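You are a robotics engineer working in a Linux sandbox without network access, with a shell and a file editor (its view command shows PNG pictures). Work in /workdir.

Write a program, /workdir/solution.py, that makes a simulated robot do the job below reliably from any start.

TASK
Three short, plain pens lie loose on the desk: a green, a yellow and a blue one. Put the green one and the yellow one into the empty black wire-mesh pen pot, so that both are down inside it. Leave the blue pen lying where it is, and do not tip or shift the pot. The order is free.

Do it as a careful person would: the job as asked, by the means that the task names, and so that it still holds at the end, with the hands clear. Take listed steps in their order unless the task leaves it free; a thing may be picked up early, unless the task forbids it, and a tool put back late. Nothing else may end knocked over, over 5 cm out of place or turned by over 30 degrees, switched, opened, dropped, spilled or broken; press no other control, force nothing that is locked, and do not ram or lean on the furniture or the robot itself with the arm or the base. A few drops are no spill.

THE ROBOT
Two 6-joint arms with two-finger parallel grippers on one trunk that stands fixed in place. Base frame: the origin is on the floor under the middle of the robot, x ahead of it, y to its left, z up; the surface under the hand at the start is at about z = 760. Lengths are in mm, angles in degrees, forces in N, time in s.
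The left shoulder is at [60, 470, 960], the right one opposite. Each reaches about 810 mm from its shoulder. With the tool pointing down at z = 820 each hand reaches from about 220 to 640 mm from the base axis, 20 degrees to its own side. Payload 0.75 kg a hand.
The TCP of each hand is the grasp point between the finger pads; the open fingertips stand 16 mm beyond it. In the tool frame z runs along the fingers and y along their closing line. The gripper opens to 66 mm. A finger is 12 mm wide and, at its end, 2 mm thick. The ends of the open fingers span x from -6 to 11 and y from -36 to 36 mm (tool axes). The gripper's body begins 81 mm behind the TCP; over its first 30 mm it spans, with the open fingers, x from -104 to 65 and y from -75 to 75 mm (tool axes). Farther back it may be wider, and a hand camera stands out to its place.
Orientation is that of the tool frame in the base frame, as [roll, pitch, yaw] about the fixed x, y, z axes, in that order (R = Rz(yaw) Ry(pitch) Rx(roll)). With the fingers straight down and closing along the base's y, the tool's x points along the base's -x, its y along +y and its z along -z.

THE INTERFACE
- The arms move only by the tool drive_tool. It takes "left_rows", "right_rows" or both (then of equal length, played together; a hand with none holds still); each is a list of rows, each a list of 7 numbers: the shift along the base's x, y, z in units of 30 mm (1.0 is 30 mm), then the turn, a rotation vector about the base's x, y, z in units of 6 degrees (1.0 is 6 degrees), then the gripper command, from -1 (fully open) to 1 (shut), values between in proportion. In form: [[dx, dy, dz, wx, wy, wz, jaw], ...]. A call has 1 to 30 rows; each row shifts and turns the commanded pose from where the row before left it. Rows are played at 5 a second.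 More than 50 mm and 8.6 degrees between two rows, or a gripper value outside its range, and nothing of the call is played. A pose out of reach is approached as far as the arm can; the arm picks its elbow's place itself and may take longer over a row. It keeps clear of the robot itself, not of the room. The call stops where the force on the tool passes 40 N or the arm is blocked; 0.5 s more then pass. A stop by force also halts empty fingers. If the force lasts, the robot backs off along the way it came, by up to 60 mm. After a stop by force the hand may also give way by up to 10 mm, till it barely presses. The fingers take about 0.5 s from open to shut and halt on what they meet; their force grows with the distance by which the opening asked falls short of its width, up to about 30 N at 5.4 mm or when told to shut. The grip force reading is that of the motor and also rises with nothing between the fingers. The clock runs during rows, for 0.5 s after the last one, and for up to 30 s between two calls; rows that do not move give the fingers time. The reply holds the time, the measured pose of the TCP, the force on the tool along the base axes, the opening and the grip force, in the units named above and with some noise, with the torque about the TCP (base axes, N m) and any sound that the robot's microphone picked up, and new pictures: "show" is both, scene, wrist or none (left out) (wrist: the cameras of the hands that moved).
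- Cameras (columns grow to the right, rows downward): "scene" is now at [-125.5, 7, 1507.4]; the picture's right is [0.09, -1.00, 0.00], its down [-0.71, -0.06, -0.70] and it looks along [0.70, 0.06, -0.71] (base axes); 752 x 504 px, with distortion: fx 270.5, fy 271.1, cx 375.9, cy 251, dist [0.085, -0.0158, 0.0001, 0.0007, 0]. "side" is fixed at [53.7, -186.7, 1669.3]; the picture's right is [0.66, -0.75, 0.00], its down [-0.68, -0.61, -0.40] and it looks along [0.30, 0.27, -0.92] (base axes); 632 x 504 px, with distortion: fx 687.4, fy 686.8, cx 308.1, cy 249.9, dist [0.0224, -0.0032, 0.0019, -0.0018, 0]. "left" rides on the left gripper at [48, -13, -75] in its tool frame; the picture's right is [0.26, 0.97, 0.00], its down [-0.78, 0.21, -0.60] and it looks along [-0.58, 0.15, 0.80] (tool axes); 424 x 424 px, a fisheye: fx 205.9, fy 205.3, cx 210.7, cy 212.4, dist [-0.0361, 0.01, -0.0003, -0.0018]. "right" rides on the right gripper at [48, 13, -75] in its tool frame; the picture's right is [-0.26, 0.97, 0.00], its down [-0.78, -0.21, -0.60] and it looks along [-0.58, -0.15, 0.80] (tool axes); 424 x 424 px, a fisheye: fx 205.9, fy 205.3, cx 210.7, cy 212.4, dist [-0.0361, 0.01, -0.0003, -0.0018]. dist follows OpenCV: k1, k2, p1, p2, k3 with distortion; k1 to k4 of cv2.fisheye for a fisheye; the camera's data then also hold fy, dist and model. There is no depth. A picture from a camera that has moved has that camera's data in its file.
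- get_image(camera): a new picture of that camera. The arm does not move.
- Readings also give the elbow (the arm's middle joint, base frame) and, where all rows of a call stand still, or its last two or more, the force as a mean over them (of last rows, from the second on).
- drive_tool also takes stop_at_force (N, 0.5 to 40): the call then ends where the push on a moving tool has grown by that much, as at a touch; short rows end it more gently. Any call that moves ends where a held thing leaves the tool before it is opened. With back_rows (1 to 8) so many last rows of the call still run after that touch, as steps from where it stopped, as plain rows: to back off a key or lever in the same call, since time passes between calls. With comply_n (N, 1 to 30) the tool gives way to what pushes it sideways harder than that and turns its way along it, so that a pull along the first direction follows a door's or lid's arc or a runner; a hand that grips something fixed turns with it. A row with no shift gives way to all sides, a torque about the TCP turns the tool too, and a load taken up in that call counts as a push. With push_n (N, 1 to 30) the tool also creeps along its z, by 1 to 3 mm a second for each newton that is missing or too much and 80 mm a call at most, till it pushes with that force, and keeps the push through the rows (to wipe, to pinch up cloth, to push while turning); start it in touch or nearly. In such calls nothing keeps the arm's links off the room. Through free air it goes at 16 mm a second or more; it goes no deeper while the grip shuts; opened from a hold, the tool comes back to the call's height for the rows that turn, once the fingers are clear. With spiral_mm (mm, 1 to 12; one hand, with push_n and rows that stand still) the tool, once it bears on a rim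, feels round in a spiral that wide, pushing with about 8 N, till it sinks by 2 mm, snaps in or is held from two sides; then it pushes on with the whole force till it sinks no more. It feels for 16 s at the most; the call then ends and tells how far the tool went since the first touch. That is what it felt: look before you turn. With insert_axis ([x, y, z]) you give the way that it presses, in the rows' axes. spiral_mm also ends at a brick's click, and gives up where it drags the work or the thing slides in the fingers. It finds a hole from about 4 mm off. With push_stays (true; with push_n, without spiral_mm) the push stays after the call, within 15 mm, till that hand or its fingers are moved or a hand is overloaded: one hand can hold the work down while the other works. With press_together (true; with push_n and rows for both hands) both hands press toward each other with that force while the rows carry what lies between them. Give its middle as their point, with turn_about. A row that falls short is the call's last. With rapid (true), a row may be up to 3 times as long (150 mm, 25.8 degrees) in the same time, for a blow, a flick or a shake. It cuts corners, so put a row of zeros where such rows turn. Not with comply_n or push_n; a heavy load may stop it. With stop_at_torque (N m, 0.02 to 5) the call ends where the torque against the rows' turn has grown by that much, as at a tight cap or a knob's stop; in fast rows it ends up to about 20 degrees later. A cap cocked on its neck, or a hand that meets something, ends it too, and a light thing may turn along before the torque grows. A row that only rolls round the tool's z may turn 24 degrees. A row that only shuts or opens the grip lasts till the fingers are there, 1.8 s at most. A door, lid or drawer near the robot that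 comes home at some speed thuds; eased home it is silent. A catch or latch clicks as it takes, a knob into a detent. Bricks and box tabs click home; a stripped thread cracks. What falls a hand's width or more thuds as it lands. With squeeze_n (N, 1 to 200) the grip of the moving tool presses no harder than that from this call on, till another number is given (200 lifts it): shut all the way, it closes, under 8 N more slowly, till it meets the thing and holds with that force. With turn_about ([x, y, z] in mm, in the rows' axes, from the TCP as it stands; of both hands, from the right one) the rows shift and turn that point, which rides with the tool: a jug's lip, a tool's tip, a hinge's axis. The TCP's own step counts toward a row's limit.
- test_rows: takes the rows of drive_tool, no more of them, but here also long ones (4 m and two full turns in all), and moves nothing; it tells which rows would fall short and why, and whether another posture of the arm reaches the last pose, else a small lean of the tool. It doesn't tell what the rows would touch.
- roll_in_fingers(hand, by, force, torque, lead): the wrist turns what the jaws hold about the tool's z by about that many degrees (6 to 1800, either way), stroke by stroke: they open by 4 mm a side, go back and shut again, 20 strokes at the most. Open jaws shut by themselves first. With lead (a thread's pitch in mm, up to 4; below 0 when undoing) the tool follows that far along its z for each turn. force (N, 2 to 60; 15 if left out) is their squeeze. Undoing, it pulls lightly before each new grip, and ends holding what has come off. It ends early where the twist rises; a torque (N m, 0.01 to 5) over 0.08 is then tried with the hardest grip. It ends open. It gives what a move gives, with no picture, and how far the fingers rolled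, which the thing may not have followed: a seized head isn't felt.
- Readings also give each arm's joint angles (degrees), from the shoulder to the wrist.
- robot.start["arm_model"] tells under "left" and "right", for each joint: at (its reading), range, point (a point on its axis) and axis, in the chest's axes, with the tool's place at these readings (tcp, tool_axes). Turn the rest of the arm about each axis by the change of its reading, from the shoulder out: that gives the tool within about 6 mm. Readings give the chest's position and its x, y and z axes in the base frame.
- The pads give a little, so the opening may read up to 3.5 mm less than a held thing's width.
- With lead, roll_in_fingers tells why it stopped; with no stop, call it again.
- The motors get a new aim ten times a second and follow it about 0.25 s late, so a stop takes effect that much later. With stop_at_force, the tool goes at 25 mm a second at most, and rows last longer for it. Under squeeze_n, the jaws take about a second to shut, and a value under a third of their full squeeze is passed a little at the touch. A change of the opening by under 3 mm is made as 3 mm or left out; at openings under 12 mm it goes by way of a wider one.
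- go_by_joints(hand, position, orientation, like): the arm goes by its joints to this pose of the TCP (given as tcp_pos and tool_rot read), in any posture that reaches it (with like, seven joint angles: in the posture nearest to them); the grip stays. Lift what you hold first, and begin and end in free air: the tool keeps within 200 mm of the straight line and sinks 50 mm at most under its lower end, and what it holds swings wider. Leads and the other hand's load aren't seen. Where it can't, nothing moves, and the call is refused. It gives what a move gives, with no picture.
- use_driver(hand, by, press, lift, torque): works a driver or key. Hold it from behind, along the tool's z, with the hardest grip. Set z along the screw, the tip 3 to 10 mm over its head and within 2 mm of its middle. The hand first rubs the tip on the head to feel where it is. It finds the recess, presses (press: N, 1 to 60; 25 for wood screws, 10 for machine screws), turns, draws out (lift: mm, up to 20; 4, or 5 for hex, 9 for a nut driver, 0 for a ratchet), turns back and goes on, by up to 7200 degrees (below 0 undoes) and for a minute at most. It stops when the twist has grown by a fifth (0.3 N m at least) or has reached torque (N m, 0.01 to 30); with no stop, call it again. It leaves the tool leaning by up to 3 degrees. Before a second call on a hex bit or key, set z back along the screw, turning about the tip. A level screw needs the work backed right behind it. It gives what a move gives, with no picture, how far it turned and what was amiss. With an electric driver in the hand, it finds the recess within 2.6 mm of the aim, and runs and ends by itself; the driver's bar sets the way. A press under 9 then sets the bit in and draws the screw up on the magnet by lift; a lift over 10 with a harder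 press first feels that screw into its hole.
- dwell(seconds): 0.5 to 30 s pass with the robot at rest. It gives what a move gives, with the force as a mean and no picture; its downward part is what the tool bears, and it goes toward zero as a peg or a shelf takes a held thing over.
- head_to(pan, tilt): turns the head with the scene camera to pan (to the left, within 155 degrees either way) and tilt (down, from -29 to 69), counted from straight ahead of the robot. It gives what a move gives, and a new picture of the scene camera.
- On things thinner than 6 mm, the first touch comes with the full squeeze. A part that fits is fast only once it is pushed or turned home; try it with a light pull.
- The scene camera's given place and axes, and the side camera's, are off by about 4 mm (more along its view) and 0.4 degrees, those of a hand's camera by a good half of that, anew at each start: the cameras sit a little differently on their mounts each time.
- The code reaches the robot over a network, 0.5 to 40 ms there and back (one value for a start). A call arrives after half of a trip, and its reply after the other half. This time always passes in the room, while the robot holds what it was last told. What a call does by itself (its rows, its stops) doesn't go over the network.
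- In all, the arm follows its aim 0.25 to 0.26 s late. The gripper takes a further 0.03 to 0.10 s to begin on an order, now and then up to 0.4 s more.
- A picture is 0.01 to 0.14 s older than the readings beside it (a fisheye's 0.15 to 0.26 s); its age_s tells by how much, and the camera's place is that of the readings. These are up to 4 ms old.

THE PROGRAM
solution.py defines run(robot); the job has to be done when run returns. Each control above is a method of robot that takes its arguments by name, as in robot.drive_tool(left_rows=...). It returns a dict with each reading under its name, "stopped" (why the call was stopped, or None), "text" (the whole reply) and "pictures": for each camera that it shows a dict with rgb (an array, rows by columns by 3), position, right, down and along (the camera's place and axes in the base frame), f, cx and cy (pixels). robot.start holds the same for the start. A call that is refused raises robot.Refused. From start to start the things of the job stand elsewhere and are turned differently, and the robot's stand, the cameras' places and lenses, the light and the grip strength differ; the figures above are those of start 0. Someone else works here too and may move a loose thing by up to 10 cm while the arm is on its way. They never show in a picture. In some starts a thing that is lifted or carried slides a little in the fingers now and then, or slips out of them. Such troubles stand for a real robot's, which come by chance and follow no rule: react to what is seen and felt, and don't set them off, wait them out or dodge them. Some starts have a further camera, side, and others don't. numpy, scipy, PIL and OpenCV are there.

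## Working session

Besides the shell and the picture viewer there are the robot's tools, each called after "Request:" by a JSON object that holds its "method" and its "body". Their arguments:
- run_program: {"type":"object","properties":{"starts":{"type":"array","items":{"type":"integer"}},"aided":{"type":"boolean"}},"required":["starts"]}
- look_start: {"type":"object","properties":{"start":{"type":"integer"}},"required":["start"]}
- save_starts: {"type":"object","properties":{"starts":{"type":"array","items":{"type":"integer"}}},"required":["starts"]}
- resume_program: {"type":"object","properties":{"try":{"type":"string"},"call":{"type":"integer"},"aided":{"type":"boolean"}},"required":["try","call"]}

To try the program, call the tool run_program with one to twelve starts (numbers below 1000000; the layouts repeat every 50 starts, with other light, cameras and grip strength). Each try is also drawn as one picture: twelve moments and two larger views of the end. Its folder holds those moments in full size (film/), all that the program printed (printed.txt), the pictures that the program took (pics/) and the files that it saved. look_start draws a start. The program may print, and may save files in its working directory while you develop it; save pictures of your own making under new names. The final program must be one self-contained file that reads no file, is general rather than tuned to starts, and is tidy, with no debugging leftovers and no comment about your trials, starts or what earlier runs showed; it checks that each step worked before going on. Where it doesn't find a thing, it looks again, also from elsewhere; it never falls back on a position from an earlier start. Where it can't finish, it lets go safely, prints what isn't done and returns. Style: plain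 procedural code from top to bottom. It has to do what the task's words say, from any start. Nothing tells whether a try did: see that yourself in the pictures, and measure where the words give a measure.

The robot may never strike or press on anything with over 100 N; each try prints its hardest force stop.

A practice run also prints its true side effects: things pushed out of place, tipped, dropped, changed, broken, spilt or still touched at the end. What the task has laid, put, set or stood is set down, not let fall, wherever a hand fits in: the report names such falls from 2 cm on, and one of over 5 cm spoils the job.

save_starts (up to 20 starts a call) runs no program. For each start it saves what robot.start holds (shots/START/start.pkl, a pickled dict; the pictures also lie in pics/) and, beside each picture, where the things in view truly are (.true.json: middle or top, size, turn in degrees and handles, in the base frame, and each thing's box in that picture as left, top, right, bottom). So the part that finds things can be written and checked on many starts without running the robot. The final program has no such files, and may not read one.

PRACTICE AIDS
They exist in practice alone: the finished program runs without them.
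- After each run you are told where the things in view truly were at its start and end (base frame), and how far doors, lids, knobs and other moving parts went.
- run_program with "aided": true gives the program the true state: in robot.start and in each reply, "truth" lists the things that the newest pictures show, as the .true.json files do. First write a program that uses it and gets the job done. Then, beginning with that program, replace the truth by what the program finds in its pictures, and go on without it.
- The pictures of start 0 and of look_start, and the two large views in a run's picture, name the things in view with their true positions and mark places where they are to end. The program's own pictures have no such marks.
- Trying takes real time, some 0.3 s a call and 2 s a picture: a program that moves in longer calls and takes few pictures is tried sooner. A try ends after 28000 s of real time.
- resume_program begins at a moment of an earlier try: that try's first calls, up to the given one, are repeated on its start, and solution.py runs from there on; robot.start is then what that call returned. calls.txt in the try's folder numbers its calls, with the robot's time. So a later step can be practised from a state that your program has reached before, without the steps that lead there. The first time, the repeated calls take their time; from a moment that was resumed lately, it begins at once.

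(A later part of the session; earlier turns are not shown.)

Request:
{"method": "run_program", "body": {"starts": [0,2,3,4,5,7], "aided": true}}

```text
start 0: the program ran to its end; ended at 119 s after 95 calls; force stops 0; side effects: none; picture: runs/008_start0/film.png
truly, at the start (base frame, mm): green mini pen middle [400.0, -120.0, 763.0], turned -70.0 degrees; pen pot middle [356.0, 36.0, 809.0], turned -93.0 degrees; yellow mini pen middle [400.0, 120.0, 763.0], turned -110.0 degrees; blue mini pen middle [400.0, 220.0, 763.0], turned -110.0 degrees; floral pocket mirror middle [541.0, -145.0, 765.0], turned -130.0 degrees; cream note card middle [540.0, 190.0, 761.0], turned -90.0 degrees; paste brush middle [323.0, 400.0, 765.0], turned -90.0 degrees; lemon print bag clip lever middle [577.0, -268.0, 781.0], turned to -0.0 degrees (shut 0.0, open 20.0); lemon print bag clip middle [580.0, -267.0, 775.0], turned -69.0 degrees; order pad middle [585.0, 40.0, 764.0], turned -86.0 degrees; paper flower middle [590.0, 285.0, 760.0], turned -80.0 degrees; ink pad lid middle [534.0, 380.0, 775.0], turned to -0.0 degrees (shut 0.0, open 178.0); yellow flower magnet middle [636.0, -226.0, 783.0], turned -90.0 degrees; ink pad middle [534.0, 380.0, 767.0], turned -90.0 degrees; green note card middle [640.0, 190.0, 761.0], turned -90.0 degrees; long marker cap middle [571.0, -368.0, 775.0], turned 83.0 degrees
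truly, at the end (base frame, mm): green mini pen middle [355.0, 30.0, 785.0], turned 122.0 degrees; pen pot middle [350.0, 36.0, 809.0], turned -92.0 degrees; yellow mini pen middle [345.0, 33.0, 786.0], turned 174.0 degrees; paste brush middle [323.0, 400.0, 765.0], turned -90.0 degrees; blue mini pen middle [400.0, 220.0, 763.0], turned -110.0 degrees; ink pad lid middle [534.0, 380.0, 775.0], turned to -0.0 degrees (shut 0.0, open 178.0); ink pad middle [534.0, 380.0, 767.0], turned -90.0 degrees; cream note card middle [540.0, 190.0, 761.0], turned -90.0 degrees; grey floral bag clip lever middle [570.0, -232.0, 781.0], turned to -0.0 degrees (shut 0.0, open 20.0); lemon print bag clip lever middle [577.0, -268.0, 781.0], turned to -0.0 degrees (shut 0.0, open 20.0); lemon print bag clip middle [580.0, -267.0, 775.0], turned -69.0 degrees; rubber stamp middle [550.0, 490.0, 799.0], turned -90.0 degrees; paper flower middle [590.0, 285.0, 760.0], turned -80.0 degrees; floral pocket mirror middle [541.0, -145.0, 765.0], turned -130.0 degrees
truly, parts that move: lemon print bag clip lever turns from 0 (shut) to 20 (open) degrees: -0 at the start, -0 to -0 on the way, -0 at the end; ink pad lid turns from 0 (shut) to 178 (open) degrees: -0 at the start, -0 to -0 on the way, -0 at the end; correction tape supply reel turns from 0 (shut) to 360 (open) degrees: -0 at the start, -0 to -0 on the way, -0 at the end; grey floral bag clip lever turns from 0 (shut) to 20 (open) degrees: -0 at the start, -0 to -0 on the way, -0 at the end; top left drawer cabinet drawer slides from 0 (shut) to 315 (open) mm: 0 at the start, 0 to 0 on the way, 0 at the end; second left drawer cabinet drawer slides from 0 (shut) to 315 (open) mm: 0 at the start, 0 to 0 on the way, 0 at the end

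start 2: the program ran to its end; ended at 120 s after 92 calls; force stops 0; side effects: none; picture: runs/008_start2/film.png
truly, at the start (base frame, mm): green mini pen middle [450.0, -120.0, 763.0], turned -70.0 degrees; pen pot middle [387.0, 57.0, 809.0], turned 92.0 degrees; yellow mini pen middle [450.0, 120.0, 763.0], turned -110.0 degrees; blue mini pen middle [450.0, 220.0, 763.0], turned -110.0 degrees; paste brush middle [373.0, 400.0, 765.0], turned -90.0 degrees; floral pocket mirror middle [591.0, -145.0, 765.0], turned -130.0 degrees; cream note card middle [590.0, 190.0, 761.0], turned -90.0 degrees; lemon print bag clip lever middle [627.0, -268.0, 781.0], turned to -0.0 degrees (shut 0.0, open 20.0); lemon print bag clip middle [630.0, -267.0, 775.0], turned -69.0 degrees; order pad middle [635.0, 40.0, 764.0], turned -86.0 degrees; ink pad lid middle [584.0, 380.0, 775.0], turned to -0.0 degrees (shut 0.0, open 178.0); ink pad middle [584.0, 380.0, 767.0], turned -90.0 degrees; paper flower middle [640.0, 285.0, 760.0], turned -80.0 degrees; pink flower magnet middle [688.0, -202.0, 783.0], turned -90.0 degrees
truly, at the end (base frame, mm): green mini pen middle [388.0, 60.0, 783.0], turned 137.0 degrees; pen pot middle [388.0, 60.0, 809.0], turned 91.0 degrees; yellow mini pen middle [381.0, 55.0, 786.0], turned 96.0 degrees; paste brush middle [373.0, 400.0, 765.0], turned -90.0 degrees; blue mini pen middle [450.0, 220.0, 763.0], turned -110.0 degrees; ink pad lid middle [584.0, 380.0, 775.0], turned to -0.0 degrees (shut 0.0, open 178.0); ink pad middle [584.0, 380.0, 767.0], turned -90.0 degrees
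truly, parts that move: lemon print bag clip lever turns from 0 (shut) to 20 (open) degrees: -0 at the start, -0 to -0 on the way, -0 at the end; ink pad lid turns from 0 (shut) to 178 (open) degrees: -0 at the start, -0 to -0 on the way, -0 at the end; correction tape supply reel turns from 0 (shut) to 360 (open) degrees: -0 at the start, -0 to -0 on the way, -0 at the end; grey floral bag clip lever turns from 0 (shut) to 20 (open) degrees: -0 at the start, -0 to -0 on the way, -0 at the end; top left drawer cabinet drawer slides from 0 (shut) to 315 (open) mm: 0 at the start, 0 to 0 on the way, 0 at the end

start 3: the program crashed; ended at 83 s after 65 calls; force stops 1, the hardest at 40 N; side effects: none; picture: runs/008_start3/film.png
truly, at the start (base frame, mm): green mini pen middle [400.0, -70.0, 763.0], turned -70.0 degrees; pen pot middle [328.0, 63.0, 809.0], turned -132.0 degrees; yellow mini pen middle [400.0, 170.0, 763.0], turned -110.0 degrees; blue mini pen middle [400.0, 270.0, 763.0], turned -110.0 degrees; cream note card middle [540.0, 240.0, 761.0], turned -90.0 degrees; order pad middle [585.0, 90.0, 764.0], turned -86.0 degrees; paste brush middle [323.0, 450.0, 765.0], turned -90.0 degrees; floral pocket mirror middle [541.0, -95.0, 765.0], turned -130.0 degrees; grey floral bag clip lever middle [570.0, -182.0, 781.0], turned to -0.0 degrees (shut 0.0, open 20.0); grey floral bag clip middle [572.0, -180.0, 775.0], turned -55.0 degrees; paper flower middle [590.0, 335.0, 760.0], turned -80.0 degrees; lemon print bag clip lever middle [577.0, -218.0, 781.0], turned to -0.0 degrees (shut 0.0, open 20.0); green note card middle [640.0, 240.0, 761.0], turned -90.0 degrees; ink pad lid middle [534.0, 430.0, 775.0], turned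 to -0.0 degrees (shut 0.0, open 178.0); lemon print bag clip middle [580.0, -217.0, 775.0], turned -69.0 degrees; ink pad middle [534.0, 430.0, 767.0], turned -90.0 degrees
truly, at the end (base frame, mm): green mini pen middle [326.0, 64.0, 785.0], turned 164.0 degrees; pen pot middle [328.0, 63.0, 809.0], turned -132.0 degrees; yellow mini pen middle [400.0, 169.0, 763.0], turned -111.0 degrees; blue mini pen middle [400.0, 270.0, 763.0], turned -110.0 degrees; cream note card middle [540.0, 240.0, 761.0], turned -90.0 degrees; order pad middle [585.0, 90.0, 764.0], turned -86.0 degrees; paste brush middle [323.0, 450.0, 765.0], turned -90.0 degrees; paper flower middle [590.0, 335.0, 760.0], turned -80.0 degrees; green note card middle [640.0, 240.0, 761.0], turned -90.0 degrees; ink pad lid middle [534.0, 430.0, 775.0], turned to -0.0 degrees (shut 0.0, open 178.0); ink pad middle [534.0, 430.0, 767.0], turned -90.0 degrees; floral pocket mirror middle [541.0, -95.0, 765.0], turned -130.0 degrees; pink card offcut middle [660.0, 415.0, 760.0], turned -82.0 degrees; purple ribbon spool middle [745.0, 200.0, 771.0], turned -90.0 degrees; red ribbon spool middle [748.0, 197.0, 793.0], turned -90.0 degrees; paste tin middle [725.0, 350.0, 775.0], turned -90.0 degrees
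truly, parts that move: grey floral bag clip lever turns from 0 (shut) to 20 (open) degrees: -0 at the start, -0 to -0 on the way, -0 at the end; lemon print bag clip lever turns from 0 (shut) to 20 (open) degrees: -0 at the start, -0 to -0 on the way, -0 at the end; ink pad lid turns from 0 (shut) to 178 (open) degrees: -0 at the start, -0 to -0 on the way, -0 at the end; correction tape supply reel turns from 0 (shut) to 360 (open) degrees: -0 at the start, -0 to -0 on the way, -0 at the end
Traceback (most recent call last):
  File "solution.py", line 527, in run
    try: _run(Spy(robot))
         ~~~~^^^^^^^^^^^^
  File "solution.py", line 504, in run
    pick(robot, arm, colour, grasp, rim)
    ~~~~^^^^^^^^^^^^^^^^^^^^^^^^^^^^^^^^
  File "solution.py", line 455, in pick
    set_jaws(robot, arm, 0.0)
    ~~~~~~~~^^^^^^^^^^^^^^^^^
  File "solution.py", line 341, in set_jaws
    play(robot, arm, np.zeros((4, 6)))
    ~~~~^^^^^^^^^^^^^^^^^^^^^^^^^^^^^^
  File "solution.py", line 306, in play
    raise Trouble(f"the {arm['hand']} arm stopped: {arm['reading']['stopped']}")
<run_path>.Trouble: the left arm stopped: stopped in row 1 (left hand): the force on the tool passed its limit at 40 N (the readings are from after the stop); the commanded pose is now the measured one

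start 4: the program crashed; ended at 95 s after 70 calls; force stops 0; side effects: mini pen yellow is still touched; picture: runs/008_start4/film.png
truly, at the start (base frame, mm): green mini pen middle [400.0, -120.0, 763.0], turned -70.0 degrees; pen pot middle [453.0, -34.0, 809.0], turned -92.0 degrees; yellow mini pen middle [400.0, 120.0, 763.0], turned -110.0 degrees; blue mini pen middle [400.0, 220.0, 763.0], turned -110.0 degrees; floral pocket mirror middle [541.0, -145.0, 765.0], turned -130.0 degrees; cream note card middle [540.0, 190.0, 761.0], turned -90.0 degrees; order pad middle [585.0, 40.0, 764.0], turned -86.0 degrees; lemon print bag clip lever middle [577.0, -268.0, 781.0], turned to -0.0 degrees (shut 0.0, open 20.0); paste brush middle [323.0, 400.0, 765.0], turned -90.0 degrees; paper flower middle [590.0, 285.0, 760.0], turned -80.0 degrees; green note card middle [640.0, 190.0, 761.0], turned -90.0 degrees; long marker cap middle [571.0, -368.0, 775.0], turned 83.0 degrees; mint sticky note pad middle [654.0, -217.0, 774.0], turned -85.0 degrees; ink pad lid middle [534.0, 380.0, 775.0], turned to -0.0 degrees (shut 0.0, open 178.0); floral click pen middle [616.0, -306.0, 774.0], turned 85.0 degrees; ink pad middle [534.0, 380.0, 767.0], turned -90.0 degrees
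truly, at the end (base frame, mm): green mini pen middle [451.0, -33.0, 784.0], turned 146.0 degrees; pen pot middle [452.0, -34.0, 809.0], turned -92.0 degrees; yellow mini pen middle [466.0, -41.0, 935.0], turned 19.0 degrees; floral pocket mirror middle [541.0, -145.0, 765.0], turned -130.0 degrees; order pad middle [585.0, 40.0, 764.0], turned -86.0 degrees; grey floral bag clip lever middle [570.0, -232.0, 781.0], turned to -0.0 degrees (shut 0.0, open 20.0); lemon print bag clip lever middle [577.0, -268.0, 781.0], turned to -0.0 degrees (shut 0.0, open 20.0); cream note card middle [540.0, 190.0, 761.0], turned -90.0 degrees; mint sticky note pad middle [654.0, -217.0, 774.0], turned -85.0 degrees; flower charm middle [668.0, -223.0, 785.0], turned -90.0 degrees; blue pocket notebook cover middle [732.0, -177.0, 821.0], turned to -0.0 degrees (shut 0.0, open 175.0); blue mini pen middle [400.0, 220.0, 763.0], turned -110.0 degrees; rainbow pocket notebook cover middle [744.0, -203.0, 822.0], turned to -0.0 degrees (shut 0.0, open 175.0); green note card middle [640.0, 190.0, 761.0], turned -90.0 degrees; correction tape supply reel middle [641.0, -284.0, 775.0], turned to -0.0 degrees (shut 0.0, open 360.0); correction tape middle [657.0, -283.0, 775.0], turned -88.0 degrees
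truly, parts that move: lemon print bag clip lever turns from 0 (shut) to 20 (open) degrees: -0 at the start, -0 to -0 on the way, -0 at the end; ink pad lid turns from 0 (shut) to 178 (open) degrees: -0 at the start, -0 to -0 on the way, -0 at the end; correction tape supply reel turns from 0 (shut) to 360 (open) degrees: -0 at the start, -0 to -0 on the way, -0 at the end; grey floral bag clip lever turns from 0 (shut) to 20 (open) degrees: -0 at the start, -0 to -0 on the way, -0 at the end; blue pocket notebook cover turns from 0 (shut) to 175 (open) degrees: -0 at the start, -0 to -0 on the way, -0 at the end; rainbow pocket notebook cover turns from 0 (shut) to 175 (open) degrees: -0 at the start, -0 to -0 on the way, -0 at the end
Traceback (most recent call last):
  File "solution.py", line 527, in run
    try: _run(Spy(robot))
         ~~~~^^^^^^^^^^^^
  File "solution.py", line 506, in run
    put(robot, arm, colour, rim, (PEN_LENGTH - GRIP_FROM_END) * np.array([np.sin(a), 0, np.cos(a)]))
    ~~~^^^^^^^^^^^^^^^^^^^^^^^^^^^^^^^^^^^^^^^^^^^^^^^^^^^^^^^^^^^^^^^^^^^^^^^^^^^^^^^^^^^^^^^^^^^^^
  File "solution.py", line 469, in put
    settle(robot, arm, np.r_[plan['pinch'][:2], rim[2] + height], plan['rotation'], within=2.5)
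                             ~~~~^^^^^^^^^
TypeError: 'NoneType' object is not subscriptable

start 5: the program crashed; ended at 40 s after 28 calls; force stops 0; side effects: mini pen green is still touched; picture: runs/008_start5/film.png
truly, at the start (base frame, mm): green mini pen middle [450.0, -70.0, 763.0], turned -70.0 degrees; pen pot middle [399.0, 99.0, 809.0], turned 75.0 degrees; yellow mini pen middle [450.0, 170.0, 763.0], turned -110.0 degrees; blue mini pen middle [450.0, 270.0, 763.0], turned -110.0 degrees; floral pocket mirror middle [591.0, -95.0, 765.0], turned -130.0 degrees; lemon print bag clip lever middle [627.0, -218.0, 781.0], turned to -0.0 degrees (shut 0.0, open 20.0); paste brush middle [373.0, 450.0, 765.0], turned -90.0 degrees; yellow flower magnet middle [686.0, -176.0, 783.0], turned -90.0 degrees; cream note card middle [590.0, 240.0, 761.0], turned -90.0 degrees; floral click pen middle [666.0, -256.0, 774.0], turned 85.0 degrees
truly, at the end (base frame, mm): green mini pen middle [428.0, 94.0, 921.0], turned 127.0 degrees; pen pot middle [399.0, 99.0, 809.0], turned 75.0 degrees; yellow mini pen middle [450.0, 170.0, 763.0], turned -110.0 degrees; blue mini pen middle [450.0, 270.0, 763.0], turned -110.0 degrees; order pad middle [635.0, 90.0, 764.0], turned -86.0 degrees; cream note card middle [590.0, 240.0, 761.0], turned -90.0 degrees; floral pocket mirror middle [591.0, -95.0, 765.0], turned -130.0 degrees; paste brush middle [373.0, 450.0, 765.0], turned -90.0 degrees; green note card middle [690.0, 240.0, 761.0], turned -90.0 degrees; paper flower middle [640.0, 335.0, 760.0], turned -80.0 degrees; ink pad lid middle [584.0, 430.0, 775.0], turned to -0.0 degrees (shut 0.0, open 178.0); ink pad middle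 [584.0, 430.0, 767.0], turned -90.0 degrees; red ribbon spool middle [798.0, 197.0, 793.0], turned -90.0 degrees; purple ribbon spool middle [795.0, 200.0, 771.0], turned -90.0 degrees; flower charm middle [718.0, -173.0, 785.0], turned -90.0 degrees; blue pocket notebook cover middle [782.0, -127.0, 821.0], turned to -0.0 degrees (shut 0.0, open 175.0)
truly, parts that move: lemon print bag clip lever turns from 0 (shut) to 20 (open) degrees: -0 at the start, -0 to -0 on the way, -0 at the end; ink pad lid turns from 0 (shut) to 178 (open) degrees: -0 at the start, -0 to -0 on the way, -0 at the end; correction tape supply reel turns from 0 (shut) to 360 (open) degrees: -0 at the start, -0 to -0 on the way, -0 at the end; grey floral bag clip lever turns from 0 (shut) to 20 (open) degrees: -0 at the start, -0 to -0 on the way, -0 at the end; correction tape takeup reel turns from 0 (shut) to 360 (open) degrees: -0 at the start, -0 to -0 on the way, -0 at the end; blue pocket notebook cover turns from 0 (shut) to 175 (open) degrees: -0 at the start, -0 to -0 on the way, -0 at the end
Traceback (most recent call last):
  File "solution.py", line 527, in run
    try: _run(Spy(robot))
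         ~~~~^^^^^^^^^^^^
  File "solution.py", line 506, in run
    put(robot, arm, colour, rim, (PEN_LENGTH - GRIP_FROM_END) * np.array([np.sin(a), 0, np.cos(a)]))
    ~~~^^^^^^^^^^^^^^^^^^^^^^^^^^^^^^^^^^^^^^^^^^^^^^^^^^^^^^^^^^^^^^^^^^^^^^^^^^^^^^^^^^^^^^^^^^^^^
  File "solution.py", line 469, in put
    settle(robot, arm, np.r_[plan['pinch'][:2], rim[2] + height], plan['rotation'], within=2.5)
                             ~~~~^^^^^^^^^
TypeError: 'NoneType' object is not subscriptable

start 7: the program ran to its end; ended at 111 s after 86 calls; force stops 0; side effects: none; picture: runs/008_start7/film.png
truly, at the start (base frame, mm): green mini pen middle [400.0, -120.0, 763.0], turned -70.0 degrees; pen pot middle [340.0, 28.0, 809.0], turned 39.0 degrees; yellow mini pen middle [400.0, 120.0, 763.0], turned -110.0 degrees; blue mini pen middle [400.0, 220.0, 763.0], turned -110.0 degrees; floral pocket mirror middle [541.0, -145.0, 765.0], turned -130.0 degrees; cream note card middle [540.0, 190.0, 761.0], turned -90.0 degrees; grey floral bag clip lever middle [570.0, -232.0, 781.0], turned to -0.0 degrees (shut 0.0, open 20.0); grey floral bag clip middle [572.0, -230.0, 775.0], turned -55.0 degrees; lemon print bag clip lever middle [577.0, -268.0, 781.0], turned to -0.0 degrees (shut 0.0, open 20.0); paste brush middle [323.0, 400.0, 765.0], turned -90.0 degrees; order pad middle [585.0, 40.0, 764.0], turned -86.0 degrees; lemon print bag clip middle [580.0, -267.0, 775.0], turned -69.0 degrees; pink flower magnet middle [638.0, -202.0, 783.0], turned -90.0 degrees; yellow flower magnet middle [636.0, -226.0, 783.0], turned -90.0 degrees; paper flower middle [590.0, 285.0, 760.0], turned -80.0 degrees; ink pad lid middle [534.0, 380.0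, 775.0], turned to -0.0 degrees (shut 0.0, open 178.0)
truly, at the end (base frame, mm): green mini pen middle [340.0, 27.0, 783.0], turned 148.0 degrees; pen pot middle [340.0, 28.0, 809.0], turned 39.0 degrees; yellow mini pen middle [334.0, 22.0, 786.0], turned -8.0 degrees; paste brush middle [323.0, 400.0, 765.0], turned -90.0 degrees; blue mini pen middle [400.0, 220.0, 763.0], turned -110.0 degrees; ink pad lid middle [534.0, 380.0, 775.0], turned to -0.0 degrees (shut 0.0, open 178.0); ink pad middle [534.0, 380.0, 767.0], turned -90.0 degrees; cream note card middle [540.0, 190.0, 761.0], turned -90.0 degrees; grey floral bag clip lever middle [570.0, -232.0, 781.0], turned to -0.0 degrees (shut 0.0, open 20.0); lemon print bag clip lever middle [577.0, -268.0, 781.0], turned to -0.0 degrees (shut 0.0, open 20.0); long marker cap middle [571.0, -368.0, 775.0], turned 83.0 degrees; grey floral bag clip middle [572.0, -230.0, 775.0], turned -55.0 degrees; lemon print bag clip middle [580.0, -267.0, 775.0], turned -69.0 degrees; floral pocket mirror middle [541.0, -145.0, 765.0], turned -130.0 degrees; rubber stamp middle [550.0, 490.0, 799.0], turned -90.0 degrees; paper flower middle [590.0, 285.0, 760.0], turned -80.0 degrees
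truly, parts that move: grey floral bag clip lever turns from 0 (shut) to 20 (open) degrees: -0 at the start, -0 to -0 on the way, -0 at the end; lemon print bag clip lever turns from 0 (shut) to 20 (open) degrees: -0 at the start, -0 to -0 on the way, -0 at the end; ink pad lid turns from 0 (shut) to 178 (open) degrees: -0 at the start, -0 to -0 on the way, -0 at the end; correction tape supply reel turns from 0 (shut) to 360 (open) degrees: -0 at the start, -0 to -0 on the way, -0 at the end
```

```bash
cd /workdir && ls && wc -l dev/parts/* && cat dev/parts/10_const.py dev/parts/20_cam.py dev/parts/25_pen.py dev/parts/30_pot.py
```

```text
__pycache__
dev
lay.py
pics
runs
shots
solution.py
start0
v
   25 dev/parts/10_const.py
   54 dev/parts/20_cam.py
   62 dev/parts/25_pen.py
   74 dev/parts/30_pot.py
   63 dev/parts/40_shape.py
   87 dev/parts/50_move.py
   61 dev/parts/60_plan.py
   81 dev/parts/70_task.py
  507 total
"""Put the green and the yellow pen into the wire-mesh pen pot.

The fingers fit only a little way into the pot. So each pen is taken by one end
with the hand at a slant, turned to hang down, lowered until its free end is at
the pot's floor, and let go there. The head camera tells roughly where things
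are; the camera of the working hand guides every close move.

Lengths are in mm, angles in degrees, places in the base frame unless noted.
"""
import cv2
import numpy as np
from scipy.spatial.transform import Rotation

DESK_Z = 760.0
DESK_AREA = ((220.0, 620.0), (-420.0, 440.0))   # x and y range that is searched
PEN_LENGTH, PEN_RADIUS = 80.0, 3.5
POT_HEIGHT, POT_RADIUS, POT_WIRE = 98.0, 40.0, 2.0   # wire: half the rim's thickness
POT_FLOOR = 3.0
UP = np.array([0.0, 0.0, 1.0])

RIM_Z = DESK_Z + POT_HEIGHT
CARRY_Z = RIM_Z + 95.0   # the pinch's height at which a hanging pen clears the pot
GRIP_FROM_END = 9.0
PICK_OPENING, RELEASE_OPENING = 26.0, 13.0
RIM_GAP = 7.0   # kept between the fingers and the rim


# ---------------------------------------------------------------- cameras

def unit(v):
    return v / (np.linalg.norm(v, axis=-1, keepdims=True) + 1e-12)


def level(angle):
    """The horizontal unit vector with this heading."""
    a = np.radians(angle)
    return np.stack([np.cos(a), np.sin(a), np.zeros_like(a)], axis=-1)


def heading_of(v):
    return np.degrees(np.arctan2(v[1], v[0]))


def project(cam, points):
    """Pixels of points in a picture."""
    q = (points - cam["position"]) @ np.array([cam["right"], cam["down"], cam["along"]]).T
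    x, y, z = q[..., 0], q[..., 1], q[..., 2]
    k = cam.get("dist", np.zeros(5))
    if cam.get("model") == "fisheye":
        r = np.hypot(x, y) + 1e-9
        angle = np.minimum(np.arctan2(r, z), 1.4)
        s = angle * np.polyval([k[3], k[2], k[1], k[0], 1.0], angle ** 2) / r
        a, b = x * s, y * s
    else:
        x, y = x / np.maximum(z, 1.0), y / np.maximum(z, 1.0)
        r2 = np.minimum(x * x + y * y, 3.0)
        s = np.polyval([k[4], k[1], k[0], 1.0], r2)
        a = x * s + 2 * k[2] * x * y + k[3] * (r2 + 2 * x * x)
        b = y * s + 2 * k[3] * x * y + k[2] * (r2 + 2 * y * y)
    return np.stack([cam["cx"] + cam["f"] * a, cam["cy"] + cam.get("fy", cam["f"]) * b], axis=-1)


def sample(cam, image, points):
    """Values of an image at a 2-D array of points; NaN where the camera doesn't see them."""
    uv = project(cam, points).astype(np.float32)
    values = cv2.remap(image, uv, None, cv2.INTER_LINEAR, borderValue=(np.nan,) * 4)
    if cam.get("model") == "fisheye":
        values[np.hypot(uv[..., 0] - cam["cx"], uv[..., 1] - cam["cy"]) > 0.495 * len(image)] = np.nan
    return values


def desk_grid(area, step, z):
    (x0, x1), (y0, y1) = area
    x, y = np.meshgrid(np.arange(x0, x1, step), np.arange(y0, y1, step), indexing="ij")
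    return np.stack([x, y, np.full_like(x, z)], axis=-1)


def around(point, reach):
    return (point[0] - reach, point[0] + reach), (point[1] - reach, point[1] + reach)


# ---------------------------------------------------------------- seeing a pen

def colour_map(cam, colour):
    """How strongly each pixel has this pen's colour, whatever the light: about 0 to 1."""
    rgb = cv2.GaussianBlur(cam["rgb"].astype(np.float32), (0, 0), 0.6)
    bright = rgb.mean(axis=2)
    plain = (bright > 25) & (bright < 200) & (np.ptp(rgb, axis=2) < 0.6 * bright)
    if plain.any():
        rgb /= np.median(rgb[plain] / bright[plain][:, None], axis=0)
    r, g, b = rgb[..., 0], rgb[..., 1], rgb[..., 2]
    excess = {"green": g - np.maximum(r, 0.7 * b + 0.3 * r),
              "yellow": np.minimum(r, g) - b - 0.5 * np.maximum(g - r, 0.0),
              "blue": b - np.maximum(r, g)}[colour]
    return np.maximum(excess, 0.0) / (rgb.max(axis=2) + 25.0)


def search_pen(cam, tint, area, z):
    """The middle, heading and score of the best pen-shaped streak of colour in an area."""
    step, margin = 2.0, 60.0
    (x0, x1), (y0, y1) = area
    grid = desk_grid(((x0 - margin, x1 + margin), (y0 - margin, y1 + margin)), step, z)
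    top = np.nan_to_num(sample(cam, tint, grid))
    x, y = np.meshgrid(*[np.arange(-margin, margin + 1, step)] * 2, indexing="ij")
    inside = np.s_[int(margin / step):-int(margin / step), int(margin / step):-int(margin / step)]
    best = (grid[0, 0], 0.0, -1.0)
    for angle in np.arange(0.0, 180.0, 6.0):
        c, s, _ = level(angle)
        along, across = x * c + y * s, y * c - x * s

        def mean(a0, a1, b0, b1):
            box = ((along >= a0) & (along <= a1) & (across >= b0) & (across <= b1)).astype(np.float32)
            return cv2.filter2D(top, -1, box / box.sum())[inside]

        body = np.minimum(mean(-34, 0, -2.5, 2.5), mean(0, 34, -2.5, 2.5))
        beside = np.maximum(mean(-40, 40, 9, 20), mean(-40, 40, -20, -9))
        beyond = np.maximum(mean(48, 60, -3, 3), mean(-60, -48, -3, 3))
        score = body - 2 * beside - beyond
        if score.max() > best[2]:
            best = (grid[inside].reshape(-1, 3)[score.argmax()], angle, float(score.max()))
    return best


def trace_pen(cam, tint, middle, angle):
    """The two ends of the coloured streak near a rough middle and heading, or None."""
    along, across = np.arange(-70.0, 70.1, 0.5), np.arange(-9.0, 9.1, 0.5)
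    for _ in range(3):
        d, n = level(angle), level(angle + 90.0)
        strip = np.nan_to_num(sample(cam, tint, middle + along[:, None, None] * d + across[:, None] * n))
        core = cv2.blur(strip[:, np.abs(across) <= 4].max(axis=1)[:, None], (1, 3))[:, 0]
        strength = np.median(core[np.abs(along) < 30])
        on = cv2.morphologyEx((core > 0.5 * strength).astype(np.uint8)[:, None], cv2.MORPH_CLOSE, np.ones((17, 1)))
        count, runs = cv2.connectedComponents(on)
        if count < 2 or strength <= 0:
            return None
        run = runs[:, 0] == 1 + np.argmax(np.bincount(runs[:, 0])[1:])
        weight = np.maximum(strip[run] - 0.4 * strength, 0.0) + 1e-6
        slope, offset = np.polyfit(along[run], weight @ across / weight.sum(axis=1), 1, w=np.sqrt(weight.sum(axis=1)))
        ends = np.array([middle + a * d + (offset + slope * a) * n for a in along[run][[0, -1]]])
        middle, angle = ends.mean(axis=0), heading_of(ends[1] - ends[0])
    return ends


# ---------------------------------------------------------------- seeing the pot

def pot_scores(cam, shade, rims, axes, gap):
    """How well pots with these rim centres and axes fit a picture of log brightness.

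    The pot is darker than what lies behind it all along its outline, and a dark
    line runs round the far side of its floor. gap is in pixels.
    """
    rims, axes = rims[:, None], axes[:, None]
    ring, top, foot = POT_RADIUS - POT_WIRE, -POT_WIRE, POT_WIRE - POT_HEIGHT
    view = cam["position"] - rims
    toward = view - np.sum(view * axes, axis=-1, keepdims=True) * axes
    side = np.arccos(np.minimum(ring / (np.linalg.norm(toward, axis=-1, keepdims=True) + 1e-6), 1.0))
    toward = unit(toward)
    across = np.cross(axes, toward)

    def spread(n):
        return np.linspace(-1.0, 1.0, 2 * n + 1)[None, 1::2, None]

    def probe(angle, height, radius, offsets, upright=False):
        out = np.cos(angle) * toward + np.sin(angle) * across
        points = rims + height * axes + radius * out
        sight = points - cam["position"]
        normal = unit(np.cross(axes if upright else np.cross(axes, out), sight))
        normal *= np.sign(np.sum(normal * out, axis=-1, keepdims=True))
        pixel = np.linalg.norm(sight, axis=-1, keepdims=True) / cam["f"]
        return [sample(cam, shade, points + (mm + px * pixel) * normal) for mm, px in offsets]

    edge = [(POT_WIRE, gap), (POT_WIRE, -gap)]
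    wall = [(0.0, gap), (0.0, -gap)]
    heights = (top + foot) / 2 + 0.4 * POT_HEIGHT * spread(5)
    outline = [probe(np.pi + (np.pi - side) * spread(30), top, ring, edge),
               probe(side * spread(12), foot, ring, edge),
               probe(side, heights, ring, wall, True),
               probe(-side, heights, ring, wall, True)]
    contrast = [outer - inner for outer, inner in outline]
    outer, line, inner = probe(np.pi + spread(10), foot, ring - POT_WIRE,
                               [(0.0, gap + 1), (0.0, 0.0), (0.0, -gap - 1)])
    contrast.append(np.minimum(outer, inner) - line)
    return np.nan_to_num(np.tanh(np.hstack(contrast) / 0.12)).mean(axis=1)


def shade_of(cam, gap):
    grey = cam["rgb"].astype(np.float32).mean(axis=2)
    return cv2.GaussianBlur(np.log(grey + 8.0), (0, 0), 0.55 * gap)


def search_pot(cam, area):
    """The rim's centre that fits best for an upright pot on the desk, and its score."""
    rims = desk_grid(area, 5.0, DESK_Z + POT_HEIGHT).reshape(-1, 3)
    distance = np.linalg.norm(rims.mean(axis=0) - cam["position"])
    gap = float(np.clip(4.0 * cam["f"] / distance, 1.3, 4.0))
    shade = shade_of(cam, gap)
    scores = np.concatenate([pot_scores(cam, shade, part, np.tile(UP, (len(part), 1)), gap)
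                             for part in np.array_split(rims, len(rims) // 2000 + 1)])
    return rims[scores.argmax()], scores.max()


def fit_pot(cam, rim, axis, spread):
    """Refine the rim's centre and the pot's axis in a close picture; also gives the score."""
    random = np.random.default_rng(0)
    mean = np.r_[rim, axis[:2] / axis[2]]
    cover = np.diag(np.square([spread, spread, spread, 0.05, 0.05]))
    for gap in (3.0, 2.0, 1.2):
        shade = shade_of(cam, gap)
        cover += np.diag(np.square([0.5 * gap, 0.5 * gap, 0.8 * gap, 0.01 * gap, 0.01 * gap]))
        for _ in range(5):
            tries = random.multivariate_normal(mean, cover, 400)
            scores = pot_scores(cam, shade, tries[:, :3], unit(np.c_[tries[:, 3:], np.ones(400)]), gap)
            best = tries[np.argsort(-scores)[:30]]
            mean, cover = best.mean(axis=0), 0.3 * cover + np.cov(best.T)
    return mean[:3], unit(np.r_[mean[3:], 1.0]), scores.max()
```

```bash
cd /workdir && cat dev/parts/40_shape.py dev/parts/50_move.py dev/parts/60_plan.py
```

```text
# ---------------------------------------------------------------- the hand's shape and reach

PINCH = np.array([0.0, 0.0, 13.0])   # tool frame: where the fingertips hold a pen


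def tool_rotation(heading, tilt, roll=0.0):
    """The hand's camera on the heading's side, the fingers tilted toward it, then rolled about it."""
    return Rotation.from_euler("ZXY", [heading, roll, -tilt], degrees=True) * Rotation.from_euler("x", np.pi)


def hand_points(opening):
    """Points on the fingers, the rail and the cameras, in the tool frame, from the pinch."""
    back = np.arange(0.0, 92.0, 3.0)
    middle = np.interp(back, [0, 65], [3.4, 1.5])
    wide = np.interp(back, [0, 50, 62, 75], [5.3, 20.4, 29, 25])
    thick = opening / 2 + np.interp(back, [0, 50, 60], [1.8, 24.2, 28])
    points = [np.c_[middle + a * wide, b * thick, 16.0 - back] for a in (-1, 0, 1) for b in (-1, 0, 1)]
    for low, high in (([-30, -72, -112], [30, 72, -81]),
                      ([36, -24, -88], [65, 24, -66]),
                      ([-104, -25, -125], [-40, 25, -81])):
        edges = [np.linspace(a, b, int((b - a) / 14) + 2) for a, b in zip(low, high)]
        points.append(np.stack(np.meshgrid(*edges), axis=-1).reshape(-1, 3))
    return np.vstack(points) - PINCH


def new_arm(start, hand):
    """What the program keeps about one arm."""
    model = start["arm_model"][hand]
    shoulder, elbow, wrist = np.array(model["point"])[[1, 3, 5]]
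    return {"hand": hand,
            "shoulder": shoulder + start["chest position"],
            "links": np.linalg.norm([elbow - shoulder, wrist - elbow, model["tcp"] - wrist], axis=1),
            "lead": np.zeros(6),
            "lean": Rotation.identity(),
            "jaw": -1.0,
            "reading": start}


def joints_for(arm, pinch, rotation):
    """Bearing, upper arm's slope from upright, elbow's bend and the three wrist angles."""
    upper, fore, hand = arm["links"]
    wrist = pinch - rotation.apply(PINCH + [0.0, 0.0, hand]) - arm["shoulder"]
    bend = np.arccos(np.clip((wrist @ wrist - upper ** 2 - fore ** 2) / (2 * upper * fore), -1.0, 1.0))
    bearing = np.arctan2(wrist[1], wrist[0])
    slope = np.arctan2(np.hypot(*wrist[:2]), wrist[2]) - np.arctan2(fore * np.sin(bend), upper + fore * np.cos(bend))
    forearm = Rotation.from_euler("ZY", [bearing, slope + bend])
    return np.degrees([bearing, slope, bend, *(forearm.inv() * rotation).as_euler("ZYZ")])


def pose_for(arm, joints):
    upper, fore, hand = arm["links"]
    first = Rotation.from_euler("ZY", joints[:2], degrees=True)
    second = first * Rotation.from_euler("Y", joints[2], degrees=True)
    rotation = second * Rotation.from_euler("ZYZ", joints[3:], degrees=True)
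    wrist = arm["shoulder"] + first.apply(upper * UP) + second.apply(fore * UP)
    return wrist + rotation.apply(PINCH + [0.0, 0.0, hand]), rotation


def in_reach(arm, pinch, rotation):
    joints = joints_for(arm, pinch, rotation)
    return bool(np.all(joints > [-120, -20, 24, -100, 10, -168]) and np.all(joints < [120, 76, 150, 100, 120, 168]))


# ---------------------------------------------------------------- moving

FRICTION = np.array([0.12, 0.8, 0.3, 0.2, 0.15, 0.0])   # how far each joint trails its command


class Trouble(Exception):
    """A step didn't work; the message says what was seen or felt."""


def tool_pose(arm):
    """The pinch and the tool's rotation, corrected by the lean that the hand's camera has found."""
    reading, hand = arm["reading"], arm["hand"]
    rotation = Rotation.from_euler("xyz", reading[hand + "_tool_rot"], degrees=True)
    return reading[hand + "_tcp_pos"] + rotation.apply(PINCH), arm["lean"] * rotation


def opening_of(arm):
    return arm["reading"][arm["hand"] + "_grip_width"]


def play(robot, arm, rows, **options):
    for first in range(0, len(rows), 30):
        part = [[float(v) for v in row] + [arm["jaw"]] for row in rows[first:first + 30]]
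        arm["reading"] = robot.drive_tool(**{arm["hand"] + "_rows": part}, **options)
        if arm["reading"]["stopped"]:
            raise Trouble(f"the {arm['hand']} arm stopped: {arm['reading']['stopped']}")


def move(robot, arm, pinch, rotation=None, step=28.0):
    """Take the pinch along a straight line, with each joint's command leading by its friction."""
    here, now = tool_pose(arm)
    rotation = arm["lean"].inv() * (now if rotation is None else rotation)
    first, last = joints_for(arm, here, arm["lean"].inv() * now), joints_for(arm, pinch, rotation)
    turns = [pose_for(arm, first + t * (last - first))[1] for t in np.linspace(0.0, 1.0, 13)]
    sweep = 12 * max(np.degrees((b * a.inv()).magnitude()) for a, b in zip(turns, turns[1:]))
    count = int(max(np.linalg.norm(pinch - here) / step, sweep / 6.0)) + 1
    joints, rows = first, []
    command = pose_for(arm, first + FRICTION * arm["lead"])
    for t in np.arange(1, count + 1) / count:
        aim = joints_for(arm, here + t * (pinch - here), pose_for(arm, first + t * (last - first))[1])
        arm["lead"] = np.clip(arm["lead"] + (aim - joints) / 0.06, -1.0, 1.0)
        point, turn = pose_for(arm, aim + FRICTION * arm["lead"])
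        shift = point - turn.apply(PINCH) - command[0] + command[1].apply(PINCH)
        rows.append([*shift / 30.0, *(turn * command[1].inv()).as_rotvec(degrees=True) / 6.0])
        joints, command = aim, (point, turn)
    play(robot, arm, rows + [np.zeros(6)] * 2)


def settle(robot, arm, pinch, rotation, step=28.0, within=1.5):
    """Move, then correct until the readings are close to the aim."""
    for _ in range(4):
        move(robot, arm, pinch, rotation, step)
        if np.linalg.norm(tool_pose(arm)[0] - pinch) < within:
            return
    if np.linalg.norm(tool_pose(arm)[0] - pinch) > within + 6.0:
        raise Trouble(f"the {arm['hand']} hand doesn't get to its place")


def set_jaws(robot, arm, opening):
    arm["jaw"] = 1.0 - opening / 33.0
    play(robot, arm, np.zeros((4, 6)))


def look(robot, arm):
    """A picture of the hand's camera, with its place corrected like the tool's."""
    cam = dict(robot.get_image(camera=arm["hand"])["pictures"][arm["hand"]])
    pinch = tool_pose(arm)[0]
    cam["position"] = pinch + arm["lean"].apply(cam["position"] - pinch)
    for axis in ("right", "down", "along"):
        cam[axis] = arm["lean"].apply(cam[axis])
    return cam


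def rise(robot, arm, height):
    pinch = tool_pose(arm)[0]
    if pinch[2] < height:
        move(robot, arm, np.r_[pinch[:2], height])


def park(robot, arm):
    """Out of the other hand's way and out of the head camera's view of the desk."""
    rise(robot, arm, CARRY_Z)
    side = np.sign(arm["shoulder"][1])
    arm["lean"] = Rotation.identity()
    move(robot, arm, np.array([290.0, side * 300.0, 1060.0]), tool_rotation(side * 150.0, 0.0))


# ---------------------------------------------------------------- planning

def gap_to_pot(points, rim):
    radial = np.linalg.norm(points[:, :2] - rim[:2], axis=1) - POT_RADIUS
    return np.hypot(np.maximum(radial, 0.0), np.maximum(points[:, 2] - RIM_Z, 0.0)).min()


def grasp_pose(ends, grasp):
    """The pinch and rotation for taking a lying pen by the first of its ends."""
    heading = heading_of(ends[1] - ends[0])
    return (ends[0] + GRIP_FROM_END * level(heading),
            tool_rotation(heading + grasp["yaw"], grasp["tilt"], grasp["roll"]))


def plan_grasp(arm, ends, rim):
    """The least awkward grasp that this arm reaches and that keeps the hand off the pot, or None."""
    body, best = hand_points(PICK_OPENING), None
    for flip in (False, True):
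        pen = ends[::-1] if flip else ends
        for tilt in (38.0, 32.0):
            for yaw in (0.0, -10.0, 10.0, -20.0, 20.0, -30.0, 30.0):
                for roll in (0.0, -8.0, 8.0, -15.0, 15.0):
                    grasp = {"ends": pen, "tilt": tilt, "yaw": yaw, "roll": roll}
                    pinch, rotation = grasp_pose(pen, grasp)
                    gap = gap_to_pot(pinch + rotation.apply(body), rim)
                    cost = (38.0 - tilt) + (yaw / 10) ** 2 + (roll / 6) ** 2 + max(22.0 - gap, 0.0) ** 2 / 6
                    if gap < 6.0 or (best and cost >= best["cost"]):
                        continue
                    if all(in_reach(arm, np.r_[pinch[:2], z], rotation) for z in (DESK_Z - 5, RIM_Z, CARRY_Z)):
                        best = dict(grasp, cost=cost, gap=gap)
    return best


def plan_release(arm, rim, tip, tilts=np.arange(15.0, 56.0, 5.0)):
    """Where to let go of a pen whose free end lies at tip in the tool frame, or None.

    The hand leans away from its shoulder and the pen back toward it, and both go
    straight down as deep as the fingers stay clear of the rim.
    """
    body, best = hand_points(RELEASE_OPENING), None
    pen = np.array([tip, tip - PEN_LENGTH * unit(tip)])
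    heading = heading_of(arm["shoulder"] - rim)
    for tilt in tilts:
        rotation = tool_rotation(heading, -tilt)
        turned_body, turned_pen = rotation.apply(body), rotation.apply(pen)
        for offset in np.arange(-24.0, 15.0, 1.0):
            shift = offset * level(heading)
            pen_gap = POT_RADIUS - 2 * POT_WIRE - PEN_RADIUS - np.linalg.norm((turned_pen + shift)[:, :2], axis=1).max()
            off_rim = np.abs(np.linalg.norm((turned_body + shift)[:, :2], axis=1) - POT_RADIUS + POT_WIRE)
            near = off_rim < RIM_GAP + POT_WIRE
            height = np.max(np.sqrt((RIM_GAP + POT_WIRE) ** 2 - off_rim[near] ** 2) - POT_WIRE - turned_body[near, 2])
            fall = height + turned_pen[0, 2] + POT_HEIGHT - POT_FLOOR
            cost = fall + max(RIM_GAP + 2.0 - pen_gap, 0.0) ** 2
            if pen_gap < 3.0 or (best and cost >= best["cost"]):
                continue
            pinch = rim + shift + (height + max(3.0 - fall, 0.0)) * UP
            if in_reach(arm, pinch, rotation) and in_reach(arm, np.r_[pinch[:2], CARRY_Z], rotation):
                best = {"pinch": pinch, "rotation": rotation, "tilt": tilt, "fall": fall, "cost": cost}
    return best
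```

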